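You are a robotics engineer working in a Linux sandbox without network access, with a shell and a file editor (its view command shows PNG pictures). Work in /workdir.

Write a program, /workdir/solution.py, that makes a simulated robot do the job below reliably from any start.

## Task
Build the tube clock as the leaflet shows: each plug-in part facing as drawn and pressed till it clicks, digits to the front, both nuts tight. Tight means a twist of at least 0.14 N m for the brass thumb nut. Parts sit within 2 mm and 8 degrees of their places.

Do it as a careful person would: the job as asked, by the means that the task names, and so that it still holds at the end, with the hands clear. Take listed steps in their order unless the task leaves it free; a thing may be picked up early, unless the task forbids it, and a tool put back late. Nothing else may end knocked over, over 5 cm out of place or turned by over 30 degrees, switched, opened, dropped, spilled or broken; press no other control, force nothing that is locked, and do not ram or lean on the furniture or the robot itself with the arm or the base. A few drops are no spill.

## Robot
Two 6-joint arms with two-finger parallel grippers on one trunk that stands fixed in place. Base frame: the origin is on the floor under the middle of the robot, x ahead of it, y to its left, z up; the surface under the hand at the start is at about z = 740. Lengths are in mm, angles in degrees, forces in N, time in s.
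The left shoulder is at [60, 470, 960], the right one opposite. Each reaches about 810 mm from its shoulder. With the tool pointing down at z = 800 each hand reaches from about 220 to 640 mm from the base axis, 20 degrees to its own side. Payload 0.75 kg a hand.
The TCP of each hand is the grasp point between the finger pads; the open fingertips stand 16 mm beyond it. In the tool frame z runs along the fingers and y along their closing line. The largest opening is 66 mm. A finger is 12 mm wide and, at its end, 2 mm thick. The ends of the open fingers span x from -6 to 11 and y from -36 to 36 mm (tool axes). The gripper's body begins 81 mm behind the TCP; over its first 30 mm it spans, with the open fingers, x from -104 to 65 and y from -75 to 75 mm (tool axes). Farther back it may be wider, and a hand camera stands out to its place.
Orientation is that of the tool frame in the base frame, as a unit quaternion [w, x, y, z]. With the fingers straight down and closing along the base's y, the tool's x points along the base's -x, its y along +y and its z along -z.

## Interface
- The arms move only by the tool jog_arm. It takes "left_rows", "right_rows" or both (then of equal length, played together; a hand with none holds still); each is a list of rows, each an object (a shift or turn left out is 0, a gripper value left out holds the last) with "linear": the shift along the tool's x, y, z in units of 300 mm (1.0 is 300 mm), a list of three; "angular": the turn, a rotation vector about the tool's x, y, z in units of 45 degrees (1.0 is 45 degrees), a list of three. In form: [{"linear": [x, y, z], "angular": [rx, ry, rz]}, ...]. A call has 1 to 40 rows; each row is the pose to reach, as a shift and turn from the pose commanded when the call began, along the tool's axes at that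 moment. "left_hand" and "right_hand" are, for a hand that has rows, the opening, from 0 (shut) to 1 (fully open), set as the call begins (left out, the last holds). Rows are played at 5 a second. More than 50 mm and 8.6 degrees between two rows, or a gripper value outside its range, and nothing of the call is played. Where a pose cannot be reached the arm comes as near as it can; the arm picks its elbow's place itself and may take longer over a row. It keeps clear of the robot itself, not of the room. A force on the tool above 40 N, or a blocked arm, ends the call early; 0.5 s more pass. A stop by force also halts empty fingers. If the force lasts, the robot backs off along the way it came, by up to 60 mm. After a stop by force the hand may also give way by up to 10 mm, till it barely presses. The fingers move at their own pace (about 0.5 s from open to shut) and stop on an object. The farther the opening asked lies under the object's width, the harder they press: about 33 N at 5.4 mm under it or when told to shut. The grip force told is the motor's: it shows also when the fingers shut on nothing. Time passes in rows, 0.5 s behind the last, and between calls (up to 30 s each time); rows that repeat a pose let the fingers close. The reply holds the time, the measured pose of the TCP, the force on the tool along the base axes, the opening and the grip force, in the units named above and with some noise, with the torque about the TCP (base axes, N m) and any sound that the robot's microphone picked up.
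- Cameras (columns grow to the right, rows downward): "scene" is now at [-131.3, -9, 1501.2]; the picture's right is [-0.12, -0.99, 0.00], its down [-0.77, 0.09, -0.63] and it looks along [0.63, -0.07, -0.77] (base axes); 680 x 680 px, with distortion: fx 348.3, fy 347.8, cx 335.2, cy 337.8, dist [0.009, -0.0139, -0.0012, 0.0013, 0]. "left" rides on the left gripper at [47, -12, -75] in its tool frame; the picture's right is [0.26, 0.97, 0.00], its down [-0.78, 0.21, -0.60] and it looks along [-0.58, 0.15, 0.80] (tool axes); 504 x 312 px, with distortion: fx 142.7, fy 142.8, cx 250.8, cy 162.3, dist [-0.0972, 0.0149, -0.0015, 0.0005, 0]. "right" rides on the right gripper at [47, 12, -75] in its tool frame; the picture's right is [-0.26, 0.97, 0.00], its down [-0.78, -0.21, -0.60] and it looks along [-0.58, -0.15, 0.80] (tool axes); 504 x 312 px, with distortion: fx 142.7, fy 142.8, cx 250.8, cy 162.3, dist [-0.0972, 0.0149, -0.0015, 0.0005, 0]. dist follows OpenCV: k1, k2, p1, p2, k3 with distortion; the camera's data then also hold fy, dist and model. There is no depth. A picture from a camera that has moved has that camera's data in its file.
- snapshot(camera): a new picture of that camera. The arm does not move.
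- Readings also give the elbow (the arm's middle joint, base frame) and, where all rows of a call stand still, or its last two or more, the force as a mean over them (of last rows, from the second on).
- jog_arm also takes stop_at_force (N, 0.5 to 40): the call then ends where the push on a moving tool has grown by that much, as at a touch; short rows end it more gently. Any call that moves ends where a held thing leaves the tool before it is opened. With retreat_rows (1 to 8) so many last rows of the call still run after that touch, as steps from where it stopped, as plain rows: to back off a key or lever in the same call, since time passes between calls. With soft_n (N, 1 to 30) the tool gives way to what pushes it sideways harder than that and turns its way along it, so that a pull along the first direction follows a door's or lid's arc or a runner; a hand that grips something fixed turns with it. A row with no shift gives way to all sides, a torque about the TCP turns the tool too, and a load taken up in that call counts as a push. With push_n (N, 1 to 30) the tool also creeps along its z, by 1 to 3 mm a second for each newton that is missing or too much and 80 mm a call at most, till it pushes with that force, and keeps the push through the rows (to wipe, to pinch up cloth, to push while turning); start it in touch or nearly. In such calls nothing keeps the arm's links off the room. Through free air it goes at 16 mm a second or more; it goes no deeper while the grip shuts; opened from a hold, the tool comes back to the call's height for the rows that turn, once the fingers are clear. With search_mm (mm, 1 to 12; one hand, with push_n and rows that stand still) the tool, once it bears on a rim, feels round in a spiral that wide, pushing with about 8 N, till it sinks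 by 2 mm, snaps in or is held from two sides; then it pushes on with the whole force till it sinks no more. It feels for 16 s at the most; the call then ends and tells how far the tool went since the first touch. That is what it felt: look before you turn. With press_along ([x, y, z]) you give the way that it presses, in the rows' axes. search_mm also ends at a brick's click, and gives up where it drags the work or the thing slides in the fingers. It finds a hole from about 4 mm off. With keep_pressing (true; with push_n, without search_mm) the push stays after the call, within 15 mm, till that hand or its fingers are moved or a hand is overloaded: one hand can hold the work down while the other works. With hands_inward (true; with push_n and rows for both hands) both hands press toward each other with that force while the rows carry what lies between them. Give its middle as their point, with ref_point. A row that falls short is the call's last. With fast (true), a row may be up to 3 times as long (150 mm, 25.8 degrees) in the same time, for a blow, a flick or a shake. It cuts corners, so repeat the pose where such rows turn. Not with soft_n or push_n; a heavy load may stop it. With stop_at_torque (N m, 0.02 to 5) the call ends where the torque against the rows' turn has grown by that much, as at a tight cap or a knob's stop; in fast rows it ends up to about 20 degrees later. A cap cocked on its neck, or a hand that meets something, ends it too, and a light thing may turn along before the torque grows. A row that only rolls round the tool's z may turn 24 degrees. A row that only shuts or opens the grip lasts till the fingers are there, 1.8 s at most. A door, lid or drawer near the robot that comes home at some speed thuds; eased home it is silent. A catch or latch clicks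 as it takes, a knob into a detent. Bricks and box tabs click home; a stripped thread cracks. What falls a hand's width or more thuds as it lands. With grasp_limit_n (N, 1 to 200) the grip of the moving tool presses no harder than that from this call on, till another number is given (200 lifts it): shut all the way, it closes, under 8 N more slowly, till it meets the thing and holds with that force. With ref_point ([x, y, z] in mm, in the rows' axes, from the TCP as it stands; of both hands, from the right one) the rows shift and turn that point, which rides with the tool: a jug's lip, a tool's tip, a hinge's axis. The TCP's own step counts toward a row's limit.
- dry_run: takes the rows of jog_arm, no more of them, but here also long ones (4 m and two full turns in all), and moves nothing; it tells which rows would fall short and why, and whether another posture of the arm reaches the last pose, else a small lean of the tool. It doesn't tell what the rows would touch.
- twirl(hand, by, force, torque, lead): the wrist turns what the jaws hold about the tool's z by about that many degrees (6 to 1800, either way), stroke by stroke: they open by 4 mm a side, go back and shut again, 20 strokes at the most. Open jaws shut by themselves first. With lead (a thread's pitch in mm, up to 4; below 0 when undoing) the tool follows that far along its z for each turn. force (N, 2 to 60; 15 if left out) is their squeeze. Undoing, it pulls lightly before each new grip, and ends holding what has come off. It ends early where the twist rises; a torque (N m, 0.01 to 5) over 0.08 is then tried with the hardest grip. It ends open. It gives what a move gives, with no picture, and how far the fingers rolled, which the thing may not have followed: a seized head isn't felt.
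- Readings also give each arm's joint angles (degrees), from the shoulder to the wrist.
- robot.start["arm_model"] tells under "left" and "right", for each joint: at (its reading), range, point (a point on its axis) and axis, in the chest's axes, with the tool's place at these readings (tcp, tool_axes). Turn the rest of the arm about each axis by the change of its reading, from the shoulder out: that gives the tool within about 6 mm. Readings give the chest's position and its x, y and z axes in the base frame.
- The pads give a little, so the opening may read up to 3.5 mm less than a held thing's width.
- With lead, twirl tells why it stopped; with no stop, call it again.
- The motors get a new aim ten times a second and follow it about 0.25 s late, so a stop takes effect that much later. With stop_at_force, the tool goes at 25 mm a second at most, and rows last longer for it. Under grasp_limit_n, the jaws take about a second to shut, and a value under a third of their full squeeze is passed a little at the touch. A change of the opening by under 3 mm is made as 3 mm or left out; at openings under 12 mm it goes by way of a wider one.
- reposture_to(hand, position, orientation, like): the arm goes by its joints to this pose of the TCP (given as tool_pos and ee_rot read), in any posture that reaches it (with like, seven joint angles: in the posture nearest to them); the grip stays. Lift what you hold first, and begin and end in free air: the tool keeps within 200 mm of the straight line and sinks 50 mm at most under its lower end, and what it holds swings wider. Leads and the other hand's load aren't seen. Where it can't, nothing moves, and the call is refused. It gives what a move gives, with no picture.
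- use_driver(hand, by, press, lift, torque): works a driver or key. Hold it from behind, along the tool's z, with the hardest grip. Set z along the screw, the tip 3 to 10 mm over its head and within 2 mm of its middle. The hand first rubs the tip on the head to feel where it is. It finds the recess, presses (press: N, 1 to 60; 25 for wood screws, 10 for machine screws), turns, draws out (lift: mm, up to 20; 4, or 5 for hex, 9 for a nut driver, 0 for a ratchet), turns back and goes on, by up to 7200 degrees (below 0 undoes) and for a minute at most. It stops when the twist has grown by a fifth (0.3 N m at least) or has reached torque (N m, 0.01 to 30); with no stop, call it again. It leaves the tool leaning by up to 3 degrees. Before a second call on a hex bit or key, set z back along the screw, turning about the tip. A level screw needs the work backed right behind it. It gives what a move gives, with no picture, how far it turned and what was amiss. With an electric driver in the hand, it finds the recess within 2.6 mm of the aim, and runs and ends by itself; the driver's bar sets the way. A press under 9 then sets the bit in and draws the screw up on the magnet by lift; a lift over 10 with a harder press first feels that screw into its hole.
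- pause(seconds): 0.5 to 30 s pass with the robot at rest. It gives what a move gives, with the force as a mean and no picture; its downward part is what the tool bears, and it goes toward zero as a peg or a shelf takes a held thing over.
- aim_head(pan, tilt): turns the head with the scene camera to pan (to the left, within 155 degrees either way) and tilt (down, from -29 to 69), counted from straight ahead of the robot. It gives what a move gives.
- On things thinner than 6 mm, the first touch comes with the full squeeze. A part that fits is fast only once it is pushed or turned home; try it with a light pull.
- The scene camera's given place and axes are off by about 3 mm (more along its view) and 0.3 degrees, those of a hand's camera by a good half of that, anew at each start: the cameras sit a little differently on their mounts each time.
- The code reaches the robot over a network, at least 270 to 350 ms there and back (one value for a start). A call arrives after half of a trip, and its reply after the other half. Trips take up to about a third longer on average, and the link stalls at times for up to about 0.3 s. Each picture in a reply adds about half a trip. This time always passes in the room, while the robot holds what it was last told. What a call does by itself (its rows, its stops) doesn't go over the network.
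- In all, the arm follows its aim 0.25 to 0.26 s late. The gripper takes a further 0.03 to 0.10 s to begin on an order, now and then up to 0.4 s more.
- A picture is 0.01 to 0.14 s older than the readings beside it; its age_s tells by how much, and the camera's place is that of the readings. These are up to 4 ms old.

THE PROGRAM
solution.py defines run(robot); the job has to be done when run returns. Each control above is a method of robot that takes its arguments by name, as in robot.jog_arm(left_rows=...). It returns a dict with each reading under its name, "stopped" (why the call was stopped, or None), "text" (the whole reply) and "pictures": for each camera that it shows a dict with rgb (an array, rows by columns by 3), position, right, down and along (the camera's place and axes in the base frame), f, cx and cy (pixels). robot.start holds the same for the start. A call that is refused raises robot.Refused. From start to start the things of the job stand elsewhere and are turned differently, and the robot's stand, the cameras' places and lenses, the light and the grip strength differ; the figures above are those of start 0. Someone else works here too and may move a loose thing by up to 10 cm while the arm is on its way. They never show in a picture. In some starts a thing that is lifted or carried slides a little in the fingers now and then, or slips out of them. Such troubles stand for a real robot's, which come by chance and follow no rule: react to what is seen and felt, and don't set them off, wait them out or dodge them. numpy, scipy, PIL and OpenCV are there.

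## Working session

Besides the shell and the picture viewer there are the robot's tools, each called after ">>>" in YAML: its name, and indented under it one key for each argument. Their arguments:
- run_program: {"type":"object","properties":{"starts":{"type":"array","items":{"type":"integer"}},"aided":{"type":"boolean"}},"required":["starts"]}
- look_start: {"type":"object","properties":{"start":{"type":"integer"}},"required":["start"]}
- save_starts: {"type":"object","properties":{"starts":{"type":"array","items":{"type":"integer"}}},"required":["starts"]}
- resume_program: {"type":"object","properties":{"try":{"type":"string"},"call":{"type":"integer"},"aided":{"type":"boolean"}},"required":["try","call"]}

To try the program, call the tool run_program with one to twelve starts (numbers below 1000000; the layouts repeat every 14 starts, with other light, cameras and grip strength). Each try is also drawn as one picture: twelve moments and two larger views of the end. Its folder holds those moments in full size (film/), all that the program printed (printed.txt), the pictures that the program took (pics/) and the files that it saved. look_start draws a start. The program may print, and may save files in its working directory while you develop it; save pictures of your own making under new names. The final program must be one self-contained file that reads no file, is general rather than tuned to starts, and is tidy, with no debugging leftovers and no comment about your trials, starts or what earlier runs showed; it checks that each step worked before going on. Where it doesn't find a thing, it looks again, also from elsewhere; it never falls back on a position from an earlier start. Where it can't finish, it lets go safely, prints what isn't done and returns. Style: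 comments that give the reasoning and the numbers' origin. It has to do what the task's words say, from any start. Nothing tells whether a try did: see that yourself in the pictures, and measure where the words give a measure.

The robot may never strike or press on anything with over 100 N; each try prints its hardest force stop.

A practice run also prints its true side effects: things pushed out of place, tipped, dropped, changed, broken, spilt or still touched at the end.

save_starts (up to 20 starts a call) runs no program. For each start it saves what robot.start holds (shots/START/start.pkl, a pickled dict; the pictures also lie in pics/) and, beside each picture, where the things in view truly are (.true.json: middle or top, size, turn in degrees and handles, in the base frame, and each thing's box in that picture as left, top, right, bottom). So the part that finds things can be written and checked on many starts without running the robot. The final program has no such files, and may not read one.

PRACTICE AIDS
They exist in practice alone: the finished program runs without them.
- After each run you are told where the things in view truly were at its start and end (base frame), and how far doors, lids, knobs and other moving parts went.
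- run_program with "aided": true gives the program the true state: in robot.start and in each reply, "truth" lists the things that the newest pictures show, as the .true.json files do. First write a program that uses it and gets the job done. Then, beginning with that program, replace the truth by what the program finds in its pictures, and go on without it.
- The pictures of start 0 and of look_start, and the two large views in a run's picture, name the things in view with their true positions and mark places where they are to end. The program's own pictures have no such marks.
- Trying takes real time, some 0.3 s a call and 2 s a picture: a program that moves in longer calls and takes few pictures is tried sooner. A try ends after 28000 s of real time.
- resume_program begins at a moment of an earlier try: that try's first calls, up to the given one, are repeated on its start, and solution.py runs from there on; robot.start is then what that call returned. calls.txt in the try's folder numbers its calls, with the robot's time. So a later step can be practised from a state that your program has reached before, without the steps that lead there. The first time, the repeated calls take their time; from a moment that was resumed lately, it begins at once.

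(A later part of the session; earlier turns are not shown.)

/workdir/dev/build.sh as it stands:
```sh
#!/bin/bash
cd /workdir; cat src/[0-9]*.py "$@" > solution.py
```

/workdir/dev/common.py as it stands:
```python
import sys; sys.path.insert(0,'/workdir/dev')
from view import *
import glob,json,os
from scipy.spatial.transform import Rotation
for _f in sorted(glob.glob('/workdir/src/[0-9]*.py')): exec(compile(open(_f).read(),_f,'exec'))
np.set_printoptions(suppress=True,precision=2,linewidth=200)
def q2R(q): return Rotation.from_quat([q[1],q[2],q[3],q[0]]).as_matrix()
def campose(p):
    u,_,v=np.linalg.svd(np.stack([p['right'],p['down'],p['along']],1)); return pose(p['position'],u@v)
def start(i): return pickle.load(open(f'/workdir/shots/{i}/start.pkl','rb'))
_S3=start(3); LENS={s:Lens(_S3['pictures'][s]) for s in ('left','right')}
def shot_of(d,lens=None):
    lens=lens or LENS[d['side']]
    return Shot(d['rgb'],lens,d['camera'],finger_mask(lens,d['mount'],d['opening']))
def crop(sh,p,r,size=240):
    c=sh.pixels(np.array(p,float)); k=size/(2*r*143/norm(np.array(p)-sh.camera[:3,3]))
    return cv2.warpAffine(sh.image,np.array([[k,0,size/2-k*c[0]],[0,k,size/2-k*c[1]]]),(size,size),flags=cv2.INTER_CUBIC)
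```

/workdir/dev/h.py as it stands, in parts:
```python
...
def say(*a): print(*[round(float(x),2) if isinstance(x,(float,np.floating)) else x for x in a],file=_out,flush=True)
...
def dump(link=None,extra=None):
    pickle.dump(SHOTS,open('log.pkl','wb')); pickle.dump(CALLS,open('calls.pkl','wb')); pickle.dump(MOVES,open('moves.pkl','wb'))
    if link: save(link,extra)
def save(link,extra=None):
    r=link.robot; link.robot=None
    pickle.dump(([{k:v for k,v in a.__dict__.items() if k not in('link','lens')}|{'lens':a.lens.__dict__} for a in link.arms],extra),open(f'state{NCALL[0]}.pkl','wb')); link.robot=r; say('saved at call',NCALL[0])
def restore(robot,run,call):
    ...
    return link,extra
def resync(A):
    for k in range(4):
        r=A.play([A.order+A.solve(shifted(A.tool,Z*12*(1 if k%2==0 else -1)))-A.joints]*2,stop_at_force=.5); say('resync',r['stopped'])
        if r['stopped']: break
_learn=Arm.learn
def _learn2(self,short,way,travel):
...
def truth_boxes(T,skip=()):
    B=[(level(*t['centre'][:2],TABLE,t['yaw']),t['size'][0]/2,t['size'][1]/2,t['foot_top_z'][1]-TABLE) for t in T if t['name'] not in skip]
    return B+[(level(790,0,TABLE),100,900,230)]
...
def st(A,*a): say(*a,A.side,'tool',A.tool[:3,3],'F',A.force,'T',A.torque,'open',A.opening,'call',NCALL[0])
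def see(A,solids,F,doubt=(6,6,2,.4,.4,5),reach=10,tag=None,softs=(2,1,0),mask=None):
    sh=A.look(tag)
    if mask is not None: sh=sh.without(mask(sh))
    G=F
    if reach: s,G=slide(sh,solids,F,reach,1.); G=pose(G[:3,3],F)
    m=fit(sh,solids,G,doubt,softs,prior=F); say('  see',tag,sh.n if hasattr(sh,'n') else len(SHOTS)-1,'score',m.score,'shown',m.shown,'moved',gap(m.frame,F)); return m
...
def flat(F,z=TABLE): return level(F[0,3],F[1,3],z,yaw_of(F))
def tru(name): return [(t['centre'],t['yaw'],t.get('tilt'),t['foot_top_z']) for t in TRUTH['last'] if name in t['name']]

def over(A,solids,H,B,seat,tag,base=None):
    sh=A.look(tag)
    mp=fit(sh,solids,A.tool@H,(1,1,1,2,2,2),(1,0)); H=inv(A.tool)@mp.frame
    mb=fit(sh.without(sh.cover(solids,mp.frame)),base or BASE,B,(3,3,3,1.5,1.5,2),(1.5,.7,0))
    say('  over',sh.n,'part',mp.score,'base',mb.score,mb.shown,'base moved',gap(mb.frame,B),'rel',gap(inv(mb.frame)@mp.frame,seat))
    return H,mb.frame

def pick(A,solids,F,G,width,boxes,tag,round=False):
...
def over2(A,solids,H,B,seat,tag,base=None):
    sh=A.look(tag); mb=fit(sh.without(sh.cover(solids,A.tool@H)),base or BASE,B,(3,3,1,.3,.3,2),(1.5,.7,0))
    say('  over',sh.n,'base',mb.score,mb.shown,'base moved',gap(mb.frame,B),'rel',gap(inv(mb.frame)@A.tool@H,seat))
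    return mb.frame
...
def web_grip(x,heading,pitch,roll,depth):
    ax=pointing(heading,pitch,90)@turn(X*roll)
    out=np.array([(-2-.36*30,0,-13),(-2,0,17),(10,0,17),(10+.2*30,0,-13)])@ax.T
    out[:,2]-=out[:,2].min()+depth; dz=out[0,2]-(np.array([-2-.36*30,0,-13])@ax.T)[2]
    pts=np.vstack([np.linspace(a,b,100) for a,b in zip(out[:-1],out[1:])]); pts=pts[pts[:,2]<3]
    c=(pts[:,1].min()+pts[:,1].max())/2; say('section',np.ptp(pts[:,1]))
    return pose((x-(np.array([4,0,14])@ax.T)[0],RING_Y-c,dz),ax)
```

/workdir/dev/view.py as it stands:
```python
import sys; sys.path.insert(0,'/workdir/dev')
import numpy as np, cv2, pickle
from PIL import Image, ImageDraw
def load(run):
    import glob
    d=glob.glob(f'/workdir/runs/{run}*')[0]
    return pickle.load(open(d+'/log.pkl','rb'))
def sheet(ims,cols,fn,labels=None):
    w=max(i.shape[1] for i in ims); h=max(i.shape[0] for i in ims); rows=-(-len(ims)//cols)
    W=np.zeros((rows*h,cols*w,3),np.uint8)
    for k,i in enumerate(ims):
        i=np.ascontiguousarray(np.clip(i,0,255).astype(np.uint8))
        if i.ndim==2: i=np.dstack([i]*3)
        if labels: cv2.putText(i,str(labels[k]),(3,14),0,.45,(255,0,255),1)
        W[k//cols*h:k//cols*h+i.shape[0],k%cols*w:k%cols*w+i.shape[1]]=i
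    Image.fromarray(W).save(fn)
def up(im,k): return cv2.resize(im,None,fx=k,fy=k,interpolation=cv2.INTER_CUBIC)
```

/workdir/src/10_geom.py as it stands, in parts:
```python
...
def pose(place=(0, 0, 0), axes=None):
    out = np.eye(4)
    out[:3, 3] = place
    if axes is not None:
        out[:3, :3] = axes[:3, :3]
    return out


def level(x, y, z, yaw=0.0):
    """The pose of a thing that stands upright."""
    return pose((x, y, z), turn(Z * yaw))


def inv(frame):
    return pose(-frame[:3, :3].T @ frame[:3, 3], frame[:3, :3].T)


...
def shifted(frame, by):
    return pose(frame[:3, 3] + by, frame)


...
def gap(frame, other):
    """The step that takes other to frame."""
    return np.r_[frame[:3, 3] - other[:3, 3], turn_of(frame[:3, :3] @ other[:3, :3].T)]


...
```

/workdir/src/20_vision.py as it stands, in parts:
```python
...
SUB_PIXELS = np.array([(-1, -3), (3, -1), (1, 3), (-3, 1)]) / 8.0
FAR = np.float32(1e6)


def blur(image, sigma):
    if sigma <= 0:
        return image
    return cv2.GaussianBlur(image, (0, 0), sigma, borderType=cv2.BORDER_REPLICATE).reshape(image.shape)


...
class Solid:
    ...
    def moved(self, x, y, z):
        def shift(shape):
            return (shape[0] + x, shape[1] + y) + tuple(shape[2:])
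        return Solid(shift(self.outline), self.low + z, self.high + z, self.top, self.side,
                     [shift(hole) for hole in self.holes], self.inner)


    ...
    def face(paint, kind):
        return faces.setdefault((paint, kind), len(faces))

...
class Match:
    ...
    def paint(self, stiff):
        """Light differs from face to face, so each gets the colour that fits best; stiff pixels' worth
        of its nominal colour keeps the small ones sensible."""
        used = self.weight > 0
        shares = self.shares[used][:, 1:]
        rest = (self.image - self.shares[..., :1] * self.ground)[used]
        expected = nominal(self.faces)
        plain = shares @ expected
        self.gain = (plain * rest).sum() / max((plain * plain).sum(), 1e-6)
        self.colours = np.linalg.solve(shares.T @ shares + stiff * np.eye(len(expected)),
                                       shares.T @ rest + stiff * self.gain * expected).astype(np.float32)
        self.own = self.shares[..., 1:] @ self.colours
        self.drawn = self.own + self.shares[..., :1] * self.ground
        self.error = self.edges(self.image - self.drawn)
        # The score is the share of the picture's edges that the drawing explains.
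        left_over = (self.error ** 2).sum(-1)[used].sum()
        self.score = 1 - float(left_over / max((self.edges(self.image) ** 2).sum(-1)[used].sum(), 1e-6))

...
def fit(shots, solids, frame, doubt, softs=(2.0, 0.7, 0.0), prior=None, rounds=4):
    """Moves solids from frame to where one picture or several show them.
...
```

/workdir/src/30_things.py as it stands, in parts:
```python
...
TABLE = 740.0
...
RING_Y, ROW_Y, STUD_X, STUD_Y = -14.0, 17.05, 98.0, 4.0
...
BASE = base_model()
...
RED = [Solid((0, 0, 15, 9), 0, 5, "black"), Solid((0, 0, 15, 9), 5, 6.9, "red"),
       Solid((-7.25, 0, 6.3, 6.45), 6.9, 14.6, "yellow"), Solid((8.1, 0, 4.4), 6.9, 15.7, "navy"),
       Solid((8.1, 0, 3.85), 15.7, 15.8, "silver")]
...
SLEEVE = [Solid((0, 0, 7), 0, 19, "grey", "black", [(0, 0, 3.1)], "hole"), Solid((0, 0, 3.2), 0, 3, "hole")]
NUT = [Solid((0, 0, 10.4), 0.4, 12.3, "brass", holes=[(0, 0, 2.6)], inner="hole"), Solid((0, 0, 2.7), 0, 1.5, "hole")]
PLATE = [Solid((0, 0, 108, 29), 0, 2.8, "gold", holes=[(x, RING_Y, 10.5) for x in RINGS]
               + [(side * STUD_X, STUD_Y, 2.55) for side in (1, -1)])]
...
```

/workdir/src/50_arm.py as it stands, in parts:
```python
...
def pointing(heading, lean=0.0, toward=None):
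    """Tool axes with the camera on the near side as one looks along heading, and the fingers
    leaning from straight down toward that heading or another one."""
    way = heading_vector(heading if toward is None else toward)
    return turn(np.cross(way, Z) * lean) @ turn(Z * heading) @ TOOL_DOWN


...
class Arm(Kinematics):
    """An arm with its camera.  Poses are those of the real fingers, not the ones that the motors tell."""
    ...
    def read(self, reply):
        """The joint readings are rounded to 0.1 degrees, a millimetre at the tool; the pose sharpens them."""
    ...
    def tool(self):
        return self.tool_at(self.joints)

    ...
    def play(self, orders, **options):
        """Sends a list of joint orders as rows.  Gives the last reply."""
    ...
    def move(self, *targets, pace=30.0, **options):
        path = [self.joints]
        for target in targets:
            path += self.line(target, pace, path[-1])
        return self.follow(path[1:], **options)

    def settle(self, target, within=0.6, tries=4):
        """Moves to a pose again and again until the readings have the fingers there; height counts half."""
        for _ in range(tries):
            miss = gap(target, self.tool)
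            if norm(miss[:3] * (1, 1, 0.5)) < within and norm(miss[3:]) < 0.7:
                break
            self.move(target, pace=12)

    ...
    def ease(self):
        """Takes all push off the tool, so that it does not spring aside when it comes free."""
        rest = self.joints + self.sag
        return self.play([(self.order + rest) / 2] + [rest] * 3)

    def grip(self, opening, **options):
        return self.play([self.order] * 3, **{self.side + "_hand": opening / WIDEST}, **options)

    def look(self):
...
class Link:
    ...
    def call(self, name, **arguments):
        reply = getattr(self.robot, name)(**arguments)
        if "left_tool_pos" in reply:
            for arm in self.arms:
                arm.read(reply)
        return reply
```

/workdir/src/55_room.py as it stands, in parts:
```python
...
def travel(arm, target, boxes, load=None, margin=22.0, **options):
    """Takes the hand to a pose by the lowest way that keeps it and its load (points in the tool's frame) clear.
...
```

View /workdir/v/a.png

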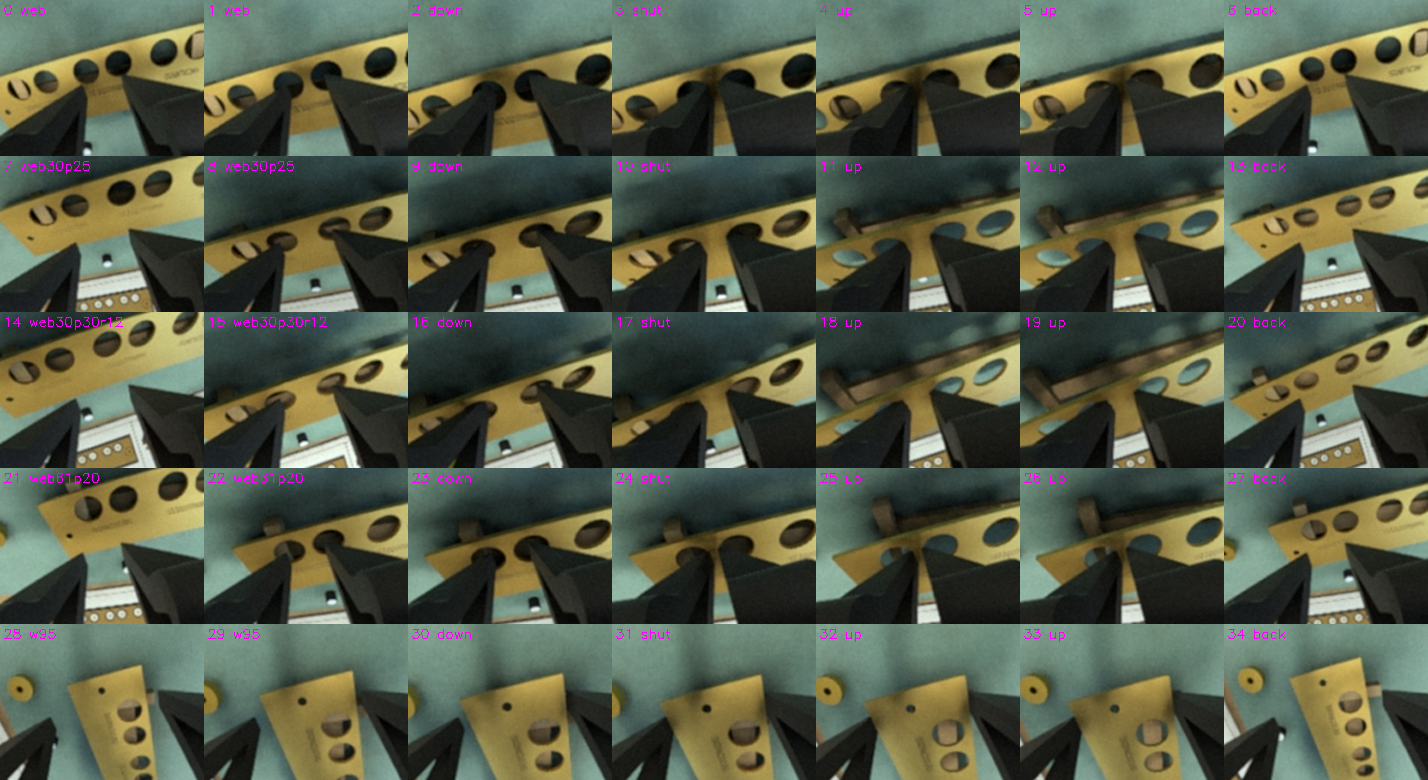

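```bash
cd /workdir/dev; cat > /tmp/a.py <<'EOF'
import sys; sys.path.insert(0,'/workdir/dev')
from common import *
S=load('018'); ims=[]
for i,F in ((1,level(581,-182,752,-87)),(8,level(580,-181,752,-87)),(19,level(579,-177,776,-81)),(29,level(583,-175,752,-81))):
    sh=shot_of(S[i]); m=fit(sh,PLATE,F,(3,3,1,.02,.02,2),(2,1,0)); print(i,m.score,gap(m.frame,F))
    full=sh.image.copy(); d=full.copy(); d[m.part]=np.where(m.weight[...,None]>0,m.drawn,m.image)
    ims+=[up(x[20:190,110:410],2.3) for x in (full,d)]
sheet(ims,2,'/workdir/v/a.png')
EOF
python /tmp/a.py
```

```text
1 0.7571057677268982 [-0.12  0.52 -0.73 -0.01  0.03  0.03]
8 0.7560790479183197 [-0.26 -0.24 -0.59  0.01  0.01  0.03]
19 0.7444079220294952 [-0.5   1.17 -0.7  -0.08 -0.    0.37]
29 0.7378945052623749 [-0.14  0.08  0.22 -0.01  0.01 -0.16]
```

View /workdir/v/a.png

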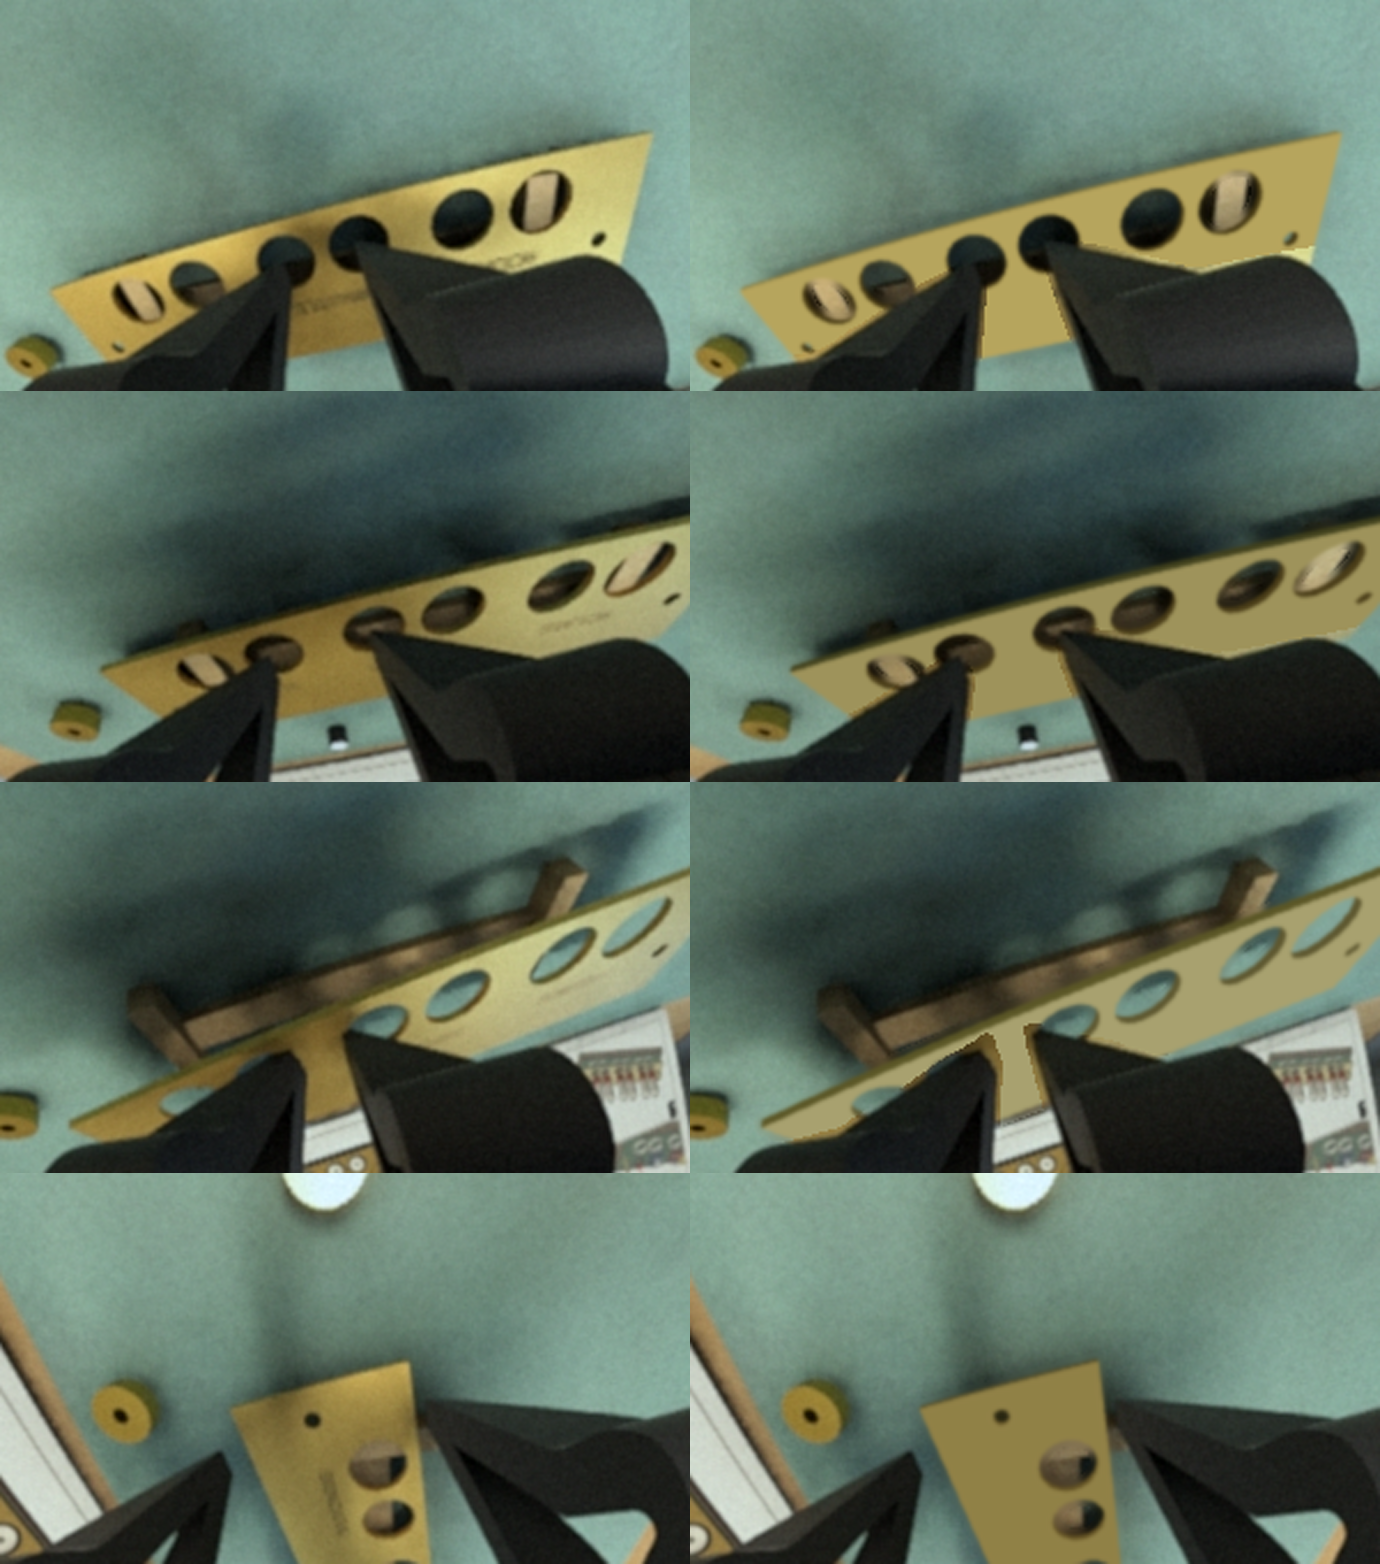

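```bash
cd /workdir; python - <<'EOF'
s=open('src/20_vision.py').read()
s=s.replace("""        self.own = self.shares[..., 1:] @ self.colours
""","""        self.own = self.shares[..., 1:] @ self.colours
        # Sheen and shadow change the colours slowly across a face.
        lit = (self.image - self.shares[..., :1] * self.ground) * self.own * self.weight[..., None]
        sums = blur(np.dstack([lit, self.own ** 2 * self.weight[..., None]]), SHEEN * self.sigma)
        self.own *= (sums[..., :3] + 20) / (sums[..., 3:] + 20)
""").replace("FAR = np.float32(1e6)","FAR = np.float32(1e6)\nSHEEN = 6")
open('src/20_vision.py','w').write(s)
EOF
cat > /tmp/a.py <<'EOF'
import sys; sys.path.insert(0,'/workdir/dev')
from common import *
import common,time
S=load('018'); S14=load('014'); S17=load('017')
for k in (200,10,6,4):
    common.SHEEN=k; t=time.time(); print('sheen',k)
    for i,F in ((0,level(581,-182,752,-87)),(1,level(581,-182,752,-87)),(8,level(580,-181,752,-87)),(19,level(579,-177,776,-81)),(29,level(583,-175,752,-81))):
        sh=shot_of(S[i]); m=fit(sh,PLATE,F,(3,3,3,3,3,2),(2,1,0)); print(i,round(m.score,2),gap(m.frame,F))
    for i in (4,6):
        sh=shot_of(S14[i]); F=level(306,-46.5,740,-90); m=fit(sh,BASE,F,(3,3,3,3,3,2),(2,1,0)); print(i,round(m.score,2),gap(m.frame,F))
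    for i in (0,1):
        sh=shot_of(S14[i]); F=level(513,-163,740,82); m=fit(sh,RED,F,(3,3,3,3,3,2),(2,1,0)); print(i,round(m.score,2),gap(m.frame,F))
    print(time.time()-t)
EOF
export OMP_NUM_THREADS=1 OPENBLAS_NUM_THREADS=1; python /tmp/a.py
```

```text
sheen 200
0 0.72 [-0.07  0.39 -2.7  -0.39  7.14  0.04]
1 0.76 [-0.22  0.51 -1.23 -0.17  2.2  -0.03]
8 0.78 [-0.29 -0.25 -0.62  0.02  0.15  0.04]
19 0.77 [-0.82  1.01 -0.49 -0.27  0.13  0.17]
29 0.75 [-0.13  0.05  0.02 -0.08  0.19 -0.16]
4 0.79 [ 0.24  0.36 -0.06 -0.1   0.15  0.05]
6 0.79 [ 0.35  0.49  0.05 -0.12  0.11  0.08]
0 0.89 [ 0.13  0.55 -0.48  0.53  0.6   0.09]
1 0.88 [ 0.35  0.52 -0.61  0.3   0.47 -0.32]
8.248234748840332
sheen 10
0 0.78 [ 0.04  0.39 -2.37 -0.28  5.96  0.05]
1 0.84 [-0.14  0.51 -1.1  -0.14  1.92 -0.02]
8 0.86 [-0.35 -0.27 -0.58  0.02  0.13 -0.  ]
19 0.84 [-0.79  1.   -0.53 -0.23  0.13  0.19]
29 0.8 [-0.08  0.06  0.1  -0.13  0.58 -0.17]
4 0.83 [ 0.32  0.36  0.01 -0.05  0.08  0.06]
6 0.82 [ 0.37  0.49  0.09 -0.11  0.09  0.07]
0 0.9 [ 0.14  0.54 -0.46  0.46  0.49  0.05]
1 0.89 [ 0.36  0.56 -0.69  0.33  0.4  -0.37]
2.7008047103881836
sheen 6
0 0.79 [ 0.05  0.39 -2.32 -0.29  5.83  0.05]
1 0.85 [-0.13  0.52 -1.09 -0.13  1.89 -0.02]
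8 0.86 [-0.36 -0.27 -0.57  0.02  0.13 -0.01]
19 0.85 [-0.8   0.99 -0.53 -0.23  0.13  0.19]
29 0.8 [-0.09  0.09  0.15 -0.11  0.58 -0.17]
4 0.83 [ 0.3   0.36 -0.   -0.06  0.11  0.06]
6 0.82 [ 0.37  0.49  0.09 -0.11  0.08  0.07]
0 0.91 [ 0.15  0.53 -0.44  0.46  0.41  0.11]
1 0.89 [ 0.36  0.54 -0.68  0.23  0.36 -0.36]
1.9940853118896484
sheen 4
0 0.8 [ 0.05  0.4  -2.27 -0.29  5.68  0.05]
1 0.86 [-0.13  0.52 -1.08 -0.13  1.9  -0.01]
8 0.86 [-0.37 -0.27 -0.57  0.01  0.14 -0.02]
19 0.86 [-0.8   0.99 -0.52 -0.24  0.13  0.18]
29 0.81 [-0.09  0.1   0.17 -0.12  0.56 -0.17]
4 0.84 [ 0.29  0.36 -0.   -0.06  0.11  0.06]
6 0.83 [ 0.37  0.48  0.1  -0.11  0.07  0.07]
0 0.91 [ 0.16  0.53 -0.37  0.55  0.31  0.15]
1 0.9 [ 0.38  0.47 -0.61  0.06  0.26 -0.43]
1.9358463287353516
```

```bash
cd /workdir; python - <<'EOF'
s=open('dev/h.py').read()
a=s.index("def resync"); b=s.index("_learn=Arm.learn")
s=s[:a]+s[b:]
open('dev/h.py','w').write(s)
EOF
cat > dev/e12.py <<'EOF'
def run(robot):
    link,(T,B)=restore(robot,'018',306); L,R=link.arms; B=level(313,-43,TABLE,-91)
    boxes=truth_boxes(T,('clock base',))+[(B,110,35,53)]
    F=level(587,-176,752,-80); G=web_grip(0,90,8,0,4); op=23
    R.grip(op); R.move(shifted(F@G,Z*45),pace=15)
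    m=see(R,PLATE,F,(4,4,1,.03,.03,3),0,'p'); F=flat(m.frame,752)
    R.move(F@G@pose((0,0,-16)),pace=8); R.settle(F@G@pose((0,0,-14)),.7); m=see(R,PLATE,F,(2,2,1,.03,.03,2),0,'p',(1,0)); F=flat(m.frame,752)
    R.move(F@G,pace=3,free=False); st(R,'down',gap(R.tool,F@G)); R.grip(0); H=inv(R.tool)@F
    R.move(shifted(R.tool,Z*70),pace=12); m=see(R,PLATE,R.tool@H,(2,2,.5,1,.1,2),0,'held'); H=inv(R.tool)@m.frame; say(tru('plate'),m.frame[:3,3])
    BS=BASE+[s.moved(k*STUD_X,STUD_Y,18) for s in SLEEVE[:1] for k in (1,-1)]+[s.moved(-2,ROW_Y,18) for s in RED]
    seat=level(0,0,49)
    R.move(shifted(B@seat@inv(H),Z*40),pace=20)
    B=over2(R,PLATE,H,B,seat,'over',BS)
    R.move(shifted(B@seat@inv(H),Z*12),pace=8); B=over2(R,PLATE,H,B,seat,'over',BS)
    R.settle(shifted(B@seat@inv(H),Z*7),.5,4); B=over2(R,PLATE,H,B,seat,'over',BS); say(tru('plate'),tru('base'),tru('sleeve'))
    save(link,(T,B,H,BS))
    R.move(shifted(B@seat@inv(H),-Z*5),pace=2,free=False); st(R,'down'); H,B=over(R,PLATE,H,B,seat,'down',BS); say(tru('plate'),tru('base'))
    for k in range(2):
        if gap(inv(B)@R.tool@H,seat)[2]<-10.5: break
        r=R.play([R.order]*3,push_n=4,search_mm=4); say(r.get('the right tool went since the first touch')); st(R,'search'); H,B=over(R,PLATE,H,B,seat,'in',BS); say(tru('plate'),tru('base'))
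    R.ease(); R.grip(op); R.move(R.tool@pose((0,0,-45)),pace=6); R.look('back'); say(tru('plate'),tru('base'))
    dump(link,(T,B))
EOF
dev/build.sh /workdir/dev/h.py /workdir/dev/e12.py
```

```text
(no output)
```

>>> resume_program:
  try: "018_start3"
  call: 306
  aided: true

```text
start 3: the program crashed; ended at 640 s after 21 calls; force stops 0; side effects: tc cover is still touched; picture: runs/019_start3/film.png
truly, at the start (base frame, mm): clock base middle [342.0, 34.0, 764.0], turned -97.0 degrees; gold cover plate middle [581.0, -183.0, 753.0], turned -87.0 degrees; black sleeve middle [531.0, -321.0, 749.0], turned -61.0 degrees; black sleeve middle [402.0, -107.0, 749.0], turned -158.0 degrees; controller chip middle [601.0, -464.0, 744.0], turned -64.0 degrees; red power module middle [513.0, -164.0, 748.0], turned 82.0 degrees; blue timer module middle [401.0, -186.0, 746.0], turned -144.0 degrees; brass thumb nut middle [591.0, -337.0, 746.0], turned -116.0 degrees; brass thumb nut middle [668.0, -280.0, 746.0], turned -100.0 degrees; digit tube middle [472.0, 145.0, 778.0], turned -83.0 degrees; digit tube middle [471.0, 99.0, 778.0], turned -105.0 degrees; digit tube middle [470.0, 53.0, 778.0], turned -66.0 degrees; digit tube middle [524.0, 144.0, 778.0], turned -96.0 degrees; digit tube middle [523.0, 98.0, 778.0], turned -79.0 degrees; digit tube middle [522.0, 52.0, 778.0], turned -119.0 degrees; tube rack middle [497.0, 99.0, 748.0], turned -91.0 degrees
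truly, at the end (base frame, mm): clock base middle [313.0, -43.0, 764.0], turned -91.0 degrees; gold cover plate middle [313.0, -44.0, 798.0], turned -91.0 degrees; black sleeve middle [319.0, 54.0, 767.0], turned -27.0 degrees; black sleeve middle [315.0, -140.0, 767.0], turned -146.0 degrees; controller chip middle [601.0, -464.0, 744.0], turned -64.0 degrees; red power module middle [330.0, -42.0, 766.0], turned -90.0 degrees; blue timer module middle [401.0, -186.0, 746.0], turned -144.0 degrees; brass thumb nut middle [591.0, -337.0, 746.0], turned -116.0 degrees; brass thumb nut middle [668.0, -280.0, 746.0], turned -100.0 degrees; digit tube middle [472.0, 145.0, 778.0], turned -83.0 degrees; digit tube middle [471.0, 99.0, 778.0], turned -105.0 degrees; digit tube middle [470.0, 53.0, 778.0], turned -66.0 degrees; digit tube middle [524.0, 144.0, 778.0], turned -96.0 degrees; digit tube middle [523.0, 98.0, 778.0], turned -79.0 degrees; digit tube middle [522.0, 52.0, 778.0], turned -119.0 degrees; tube rack middle [497.0, 99.0, 748.0], turned -91.0 degrees
truly, parts that move: brown shipping carton right bottom flap turns from 90 (shut) to 0 (open) degrees: -0 at the start, -0 to -0 on the way, -0 at the end
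Traceback (most recent call last):
  File "solution.py", line 1024, in run
    save(link,(T,B,H,BS))
    ~~~~^^^^^^^^^^^^^^^^^
  File "solution.py", line 930, in save
    pickle.dump(([{k:v for k,v in a.__dict__.items() if k not in('link','lens')}|{'lens':a.lens.__dict__} for a in link.arms],extra),open(f'state{NCALL[0]}.pkl','wb')); link.robot=r; say('saved at call',NCALL[0])
    ~~~~~~~~~~~^^^^^^^^^^^^^^^^^^^^^^^^^^^^^^^^^^^^^^^^^^^^^^^^^^^^^^^^^^^^^^^^^^^^^^^^^^^^^^^^^^^^^^^^^^^^^^^^^^^^^^^^^^^^^^^^^^^^^^^^^^^^^^^^^^^^^^^^^^^^^^^^^^^^^^^^
_pickle.PicklingError: Can't pickle <class '<run_path>.Solid'>: import of module '<run_path>' failed
```

```bash
cd /workdir; cat runs/019_start3/out.txt; cd dev; python - <<'EOF'
from common import *
S=load('019'); sheet([d['rgb'][:220,40:470] for d in S[2:]],3,'/workdir/v/a.png',[f"{i+2} {d['tag']}" for i,d in enumerate(S[2:])])
EOF
```

```text
section 15.39
  see p 0 score 0.87 shown 0.88 moved [ 0.17  1.12 -0.78  0.08  0.   -0.43]
  see p 1 score 0.85 shown 0.6 moved [-0.29  0.   -0.56  0.05  0.02 -0.05]
down [ 1.62  0.83  3.11  0.05 -0.33  0.2 ] right tool [ 576.96 -175.98  769.34] F [ 2.5  1.6 -0.1] T [ 0.02 -0.03  0.02] open 22.9 call 315
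  see held 2 score 0.83 shown 0.58 moved [-0.81 -0.31 -0.19 -0.01  0.13 -0.15]
[([586.0, -177.0, 822.0], -81.0, 0, [821.0, 824.0])] [ 586.14 -175.38  820.53]
  over 3 base 0.89 0.74 base moved [ 0.21  0.84  0.04 -0.18 -0.05 -0.53] rel [ 1.42  2.53 45.72  1.26  0.6   0.8 ]
  over 4 base 0.75 0.58 base moved [-0.04 -0.03  0.37  0.09  0.    0.03] rel [ 0.69  0.8  11.31 -0.05 -0.32 -0.27]
  over 5 base 0.74 0.54 base moved [ 0.23  0.01  0.19 -0.07 -0.07 -0.02] rel [ 0.71  0.07  6.75 -0.05  0.03 -0.02]
[([313.0, -44.0, 798.0], -91.0, 0, [796.0, 800.0])] [([313.0, -43.0, 764.0], -91.0, 0, [740.0, 789.0])] [([319.0, 54.0, 767.0], -27.0, 0, [758.0, 777.0]), ([315.0, -140.0, 767.0], -146.0, 0, [758.0, 777.0])]Traceback (most recent call last):
  File "<stdin>", line 2, in <module>
  File "/workdir/dev/view.py", line 7, in load
    return pickle.load(open(d+'/log.pkl','rb'))
                       ~~~~^^^^^^^^^^^^^^^^^^^
FileNotFoundError: [Errno 2] No such file or directory: '/workdir/runs/019_start3/log.pkl'
```

View /workdir/v/a.png

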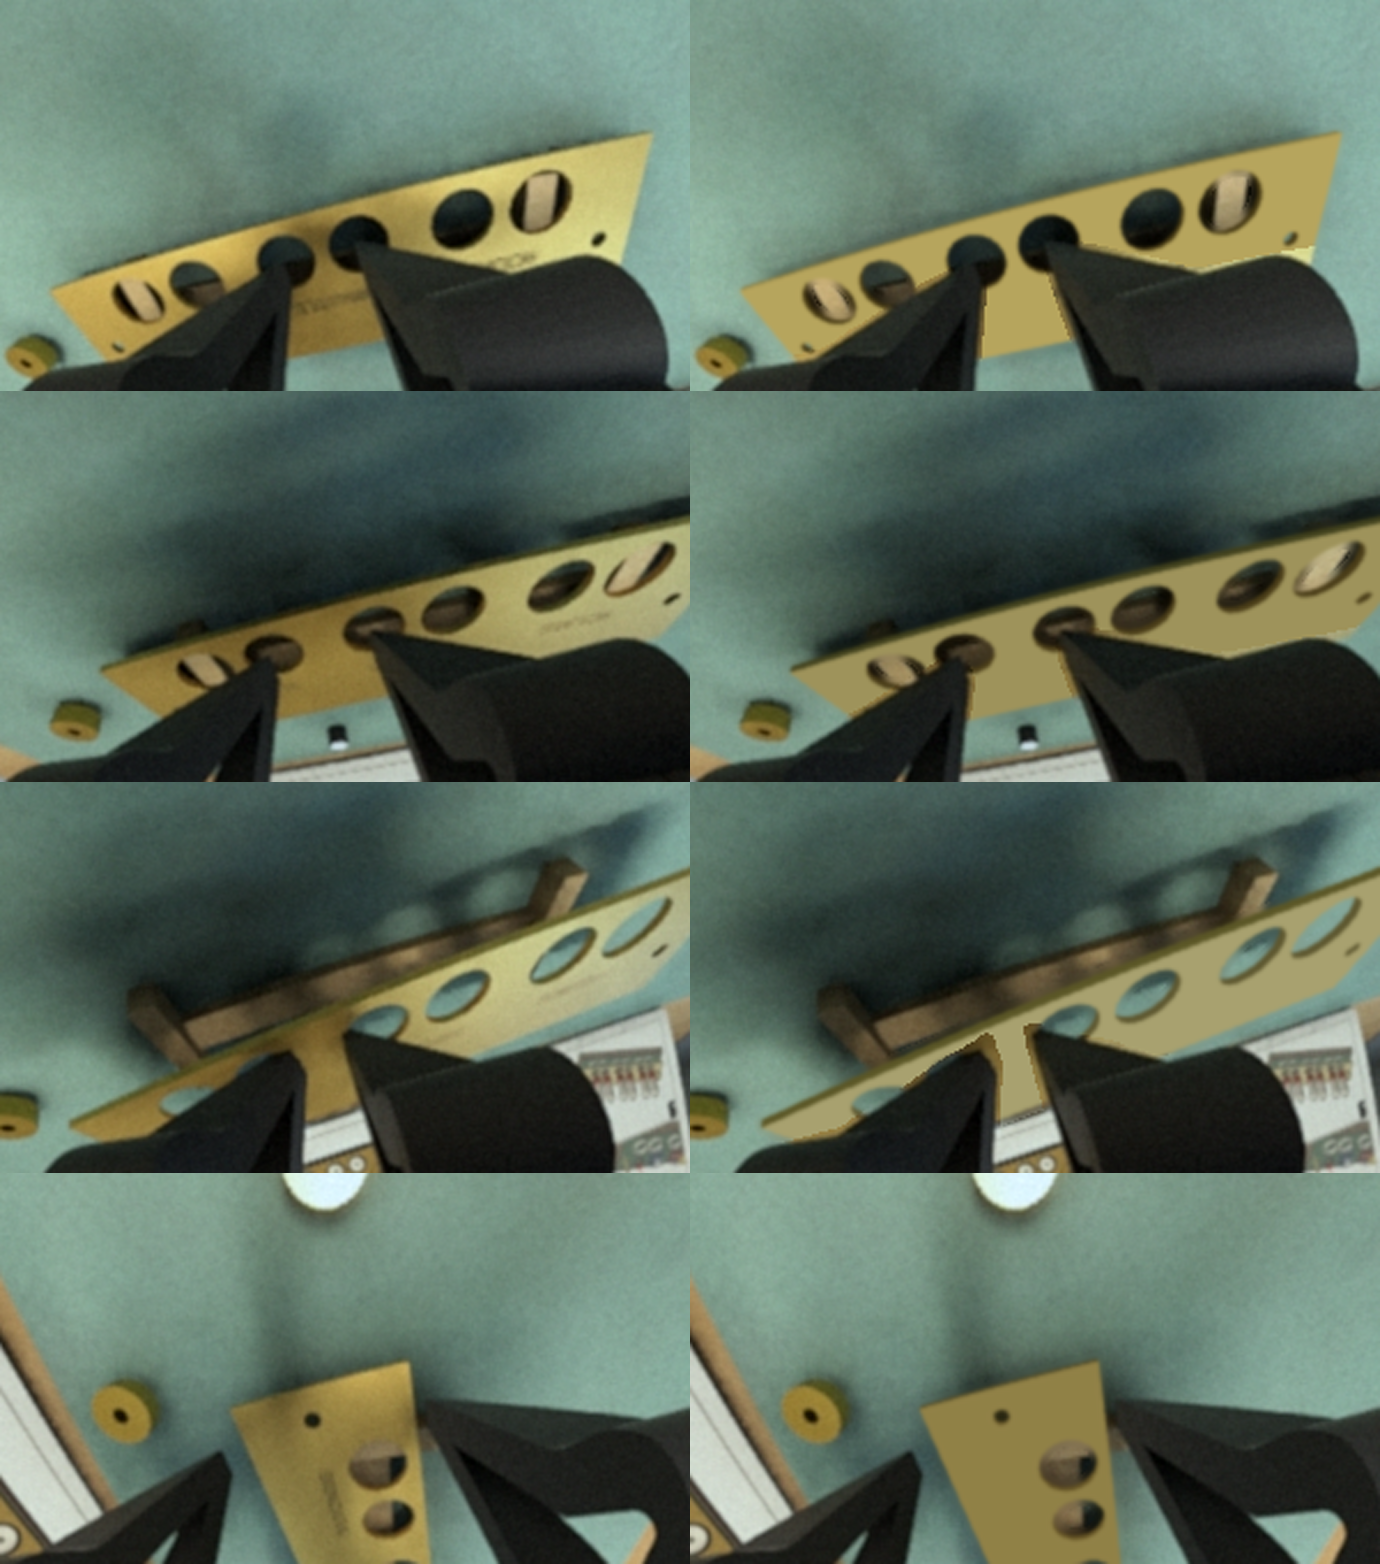

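```bash
cd /workdir; cat >> dev/h.py <<'EOF'
import types
def _register():
    m=types.ModuleType('sol'); sys.modules['sol']=m
    for k,v in list(globals().items()):
        if isinstance(v,type) and v.__module__==__name__: v.__module__='sol'; setattr(m,k,v)
_register()
import atexit; atexit.register(dump)
EOF
dev/build.sh /workdir/dev/h.py /workdir/dev/e12.py
```

```text
(no output)
```

>>> resume_program:
  try: "018_start3"
  call: 306
  aided: true

```text
start 3: the program ran to its end; ended at 647 s after 24 calls; force stops 0; side effects: none; picture: runs/020_start3/film.png
truly, at the start (base frame, mm): clock base middle [342.0, 34.0, 764.0], turned -97.0 degrees; gold cover plate middle [581.0, -183.0, 753.0], turned -87.0 degrees; black sleeve middle [531.0, -321.0, 749.0], turned -61.0 degrees; black sleeve middle [402.0, -107.0, 749.0], turned -158.0 degrees; controller chip middle [601.0, -464.0, 744.0], turned -64.0 degrees; red power module middle [513.0, -164.0, 748.0], turned 82.0 degrees; blue timer module middle [401.0, -186.0, 746.0], turned -144.0 degrees; brass thumb nut middle [591.0, -337.0, 746.0], turned -116.0 degrees; brass thumb nut middle [668.0, -280.0, 746.0], turned -100.0 degrees; digit tube middle [472.0, 145.0, 778.0], turned -83.0 degrees; digit tube middle [471.0, 99.0, 778.0], turned -105.0 degrees; digit tube middle [470.0, 53.0, 778.0], turned -66.0 degrees; digit tube middle [524.0, 144.0, 778.0], turned -96.0 degrees; digit tube middle [523.0, 98.0, 778.0], turned -79.0 degrees; digit tube middle [522.0, 52.0, 778.0], turned -119.0 degrees; tube rack middle [497.0, 99.0, 748.0], turned -91.0 degrees
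truly, at the end (base frame, mm): clock base middle [314.0, -42.0, 764.0], turned -91.0 degrees; gold cover plate middle [315.0, -42.0, 778.0], turned -91.0 degrees; black sleeve middle [321.0, 55.0, 767.0], turned -27.0 degrees; red power module middle [331.0, -40.0, 766.0], turned -90.0 degrees; blue timer module middle [401.0, -186.0, 746.0], turned -144.0 degrees; brass thumb nut middle [668.0, -280.0, 746.0], turned -100.0 degrees; digit tube middle [472.0, 145.0, 778.0], turned -83.0 degrees; digit tube middle [471.0, 99.0, 778.0], turned -105.0 degrees; digit tube middle [470.0, 53.0, 778.0], turned -66.0 degrees; digit tube middle [524.0, 144.0, 778.0], turned -96.0 degrees; digit tube middle [523.0, 98.0, 778.0], turned -79.0 degrees; digit tube middle [522.0, 52.0, 778.0], turned -119.0 degrees; tube rack middle [497.0, 99.0, 748.0], turned -91.0 degrees; cover rest middle [580.0, -183.0, 746.0], turned -87.0 degrees; green solder spool middle [542.0, 340.0, 754.0], turned -75.0 degrees; brown shipping carton right bottom flap middle [457.0, 640.0, 744.0], turned to -0.0 degrees (shut 90.0, open 0.0)
truly, parts that move: brown shipping carton right bottom flap turns from 90 (shut) to 0 (open) degrees: -0 at the start, -0 to -0 on the way, -0 at the end
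```

```bash
cd /workdir; cat runs/020_start3/out.txt; cd dev; python - <<'EOF'
from common import *
S=load('020'); sheet([d['rgb'][:220,40:470] for d in S[2:]],3,'/workdir/v/a.png',[f"{i+2} {d['tag']}" for i,d in enumerate(S[2:])])
EOF
```

```text
section 15.39
  see p 0 score 0.87 shown 0.87 moved [-0.05  1.18 -0.82  0.07 -0.01 -0.44]
  see p 1 score 0.85 shown 0.6 moved [ 0.18  0.03 -0.47  0.05  0.01 -0.01]
down [ 1.9   1.86  4.27  0.28 -0.32 -0.07] right tool [ 577.48 -174.88  770.5 ] F [-3.2 -1.2 -0.7] T [ 0.04 -0.08  0.01] open 22.9 call 313
  see held 2 score 0.81 shown 0.6 moved [ 0.07  1.09 -0.23  0.1  -0.1  -0.15]
[([586.0, -176.0, 824.0], -81.0, 0, [822.0, 825.0])] [ 586.11 -174.73  821.74]
  over 3 base 0.89 0.74 base moved [ 0.16  0.67  0.    0.15  0.27 -0.37] rel [ 1.15  3.17 45.58  1.42  0.37  0.79]
  over 4 base 0.77 0.56 base moved [ 0.18  0.26  0.47 -0.18 -0.24 -0.09] rel [ 0.52  0.19 11.02 -0.2   0.02 -0.19]
  over 5 base 0.75 0.54 base moved [ 0.15 -0.1  -0.42 -0.1   0.14 -0.02] rel [ 0.37  0.44  6.5   0.22 -0.03 -0.1 ]
[([314.0, -43.0, 798.0], -92.0, 0, [796.0, 799.0])] [([313.0, -43.0, 764.0], -91.0, 0, [740.0, 789.0])] [([319.0, 54.0, 767.0], -27.0, 0, [758.0, 777.0]), ([315.0, -140.0, 767.0], -146.0, 0, [758.0, 777.0])]
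saved at call 322
down right tool [303.92 -41.74 803.16] F [-0.9 -2.8 -1.7] T [ 0.09 -0.04 -0.05] open 3.8 call 323
  over 6 part 0.87 base 0.76 0.46 base moved [-0.2  -0.01  0.88  0.11 -0.96 -0.04] rel [-0.31  0.64 -5.38 -1.21  2.02 -0.05]
[([314.0, -43.0, 786.0], -91.0, 2, [781.0, 791.0])] [([313.0, -43.0, 764.0], -91.0, 0, [740.0, 789.0])]
   new key the right tool went since the first touch [0.5, 1.4, -8.1]
   call 325 jog_arm stopped in row 3 (right hand): it sank and bears again, or is held from two sides; the commanded pose is now the measured one []
[0.5, 1.4, -8.1]
search right tool [305.23 -39.8  794.52] F [-0.7 -2.2  0.8] T [ 0.13 -0.02  0.01] open 3.8 call 325
  over 7 part 0.84 base 0.66 0.41 base moved [ 0.91  1.24  0.12  0.04 -0.9  -0.03] rel [ -0.93   1.19 -13.35  -0.28  -0.03   0.03]
[([315.0, -41.0, 778.0], -91.0, 1, [776.0, 780.0])] [([314.0, -42.0, 764.0], -91.0, 0, [740.0, 789.0])]
[([315.0, -42.0, 778.0], -91.0, 0, [777.0, 780.0])] [([314.0, -42.0, 764.0], -91.0, 0, [740.0, 789.0])]
saved at call 330
```

```bash
cd /workdir; cat >> dev/h.py <<'EOF'
def brief(r): say('   ',{k:v for k,v in r.items() if k not in('text','pictures','truth','chest position','chest axes','head pan, tilt') and not k.startswith(('left_','right_'))})
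BS=BASE+[s.moved(k*STUD_X,STUD_Y,18) for s in SLEEVE[:1] for k in (1,-1)]+[s.moved(-2,ROW_Y,18) for s in RED]+[s.moved(0,0,37) for s in PLATE]
EOF
cat > dev/e13.py <<'EOF'
def run(robot):
    link,(T,B)=restore(robot,'020',330); L,R=link.arms; B=level(314,-41.5,TABLE,-91)
    boxes=truth_boxes(T,('clock base','gold cover plate','black sleeve','red power module'))+[(B,110,35,53)]
    G=pose((0,0,2+17),pointing(0))@pose((-1,0,0))
    F=level(591,-337,TABLE,20); H=pick(R,NUT,F,G,21,boxes,'nut',True); say('axis',inv(R.bend)[:3,3],'H',H[:3,3])
    seat=level(STUD_X,STUD_Y,49,150)
    travel(R,shifted(B@seat@inv(H),Z*28),boxes)
    B=over2(R,NUT,H,B,seat,'over',BS)
    R.move(shifted(B@seat@inv(H),Z*8),pace=5); B=over2(R,NUT,H,B,seat,'over',BS); R.settle(shifted(B@seat@inv(H),Z*6),.5,3); B=over2(R,NUT,H,B,seat,'over',BS); say(tru('nut'),tru('base'))
    save(link,(T,B,H))
    R.move(shifted(B@seat@inv(H),-Z*4),pace=2,free=False); st(R,'down'); B=over2(R,NUT,H,B,seat,'in',BS); say(tru('nut'),tru('base'))
    r=R.play([R.order]*3,push_n=4,search_mm=3); brief(r); st(R,'search'); B=over2(R,NUT,H,B,seat,'in',BS); say(tru('nut'),tru('base'))
    save(link,(T,B,H))
    for k in range(4):
        r=link.call('twirl',hand='right',by=360,lead=1.0,torque=.2); brief(r); st(R,'twirl',R.joints); R.look('tw'); say(tru('nut'),tru('base'))
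    dump(link,(T,B))
EOF
dev/build.sh /workdir/dev/h.py /workdir/dev/e13.py
```

```text
(no output)
```

>>> resume_program:
  try: "020_start3"
  call: 330
  aided: true

```text
start 3: the program ran to its end; ended at 821 s after 33 calls; force stops 0; side effects: none; picture: runs/021_start3/film.png
truly, at the start (base frame, mm): clock base middle [342.0, 34.0, 764.0], turned -97.0 degrees; gold cover plate middle [581.0, -183.0, 753.0], turned -87.0 degrees; black sleeve middle [531.0, -321.0, 749.0], turned -61.0 degrees; black sleeve middle [402.0, -107.0, 749.0], turned -158.0 degrees; controller chip middle [601.0, -464.0, 744.0], turned -64.0 degrees; red power module middle [513.0, -164.0, 748.0], turned 82.0 degrees; blue timer module middle [401.0, -186.0, 746.0], turned -144.0 degrees; brass thumb nut middle [591.0, -337.0, 746.0], turned -116.0 degrees; brass thumb nut middle [668.0, -280.0, 746.0], turned -100.0 degrees; digit tube middle [472.0, 145.0, 778.0], turned -83.0 degrees; digit tube middle [471.0, 99.0, 778.0], turned -105.0 degrees; digit tube middle [470.0, 53.0, 778.0], turned -66.0 degrees; digit tube middle [524.0, 144.0, 778.0], turned -96.0 degrees; digit tube middle [523.0, 98.0, 778.0], turned -79.0 degrees; digit tube middle [522.0, 52.0, 778.0], turned -119.0 degrees; tube rack middle [497.0, 99.0, 748.0], turned -91.0 degrees
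truly, at the end (base frame, mm): clock base middle [314.0, -43.0, 764.0], turned -91.0 degrees; gold cover plate middle [314.0, -43.0, 778.0], turned -92.0 degrees; black sleeve middle [321.0, 54.0, 767.0], turned -28.0 degrees; red power module middle [331.0, -41.0, 766.0], turned -90.0 degrees; blue timer module middle [401.0, -186.0, 746.0], turned -144.0 degrees; round buzzer middle [660.0, -221.0, 746.0], turned 159.0 degrees; brass thumb nut middle [316.0, -140.0, 788.0], turned -72.0 degrees; brass thumb nut middle [668.0, -280.0, 746.0], turned -100.0 degrees; digit tube middle [472.0, 145.0, 778.0], turned -83.0 degrees; digit tube middle [471.0, 99.0, 778.0], turned -105.0 degrees; digit tube middle [470.0, 53.0, 778.0], turned -66.0 degrees; digit tube middle [524.0, 144.0, 778.0], turned -96.0 degrees; digit tube middle [523.0, 98.0, 778.0], turned -79.0 degrees; digit tube middle [522.0, 52.0, 778.0], turned -119.0 degrees; cover rest middle [580.0, -183.0, 746.0], turned -87.0 degrees; tube rack middle [497.0, 99.0, 748.0], turned -91.0 degrees
```

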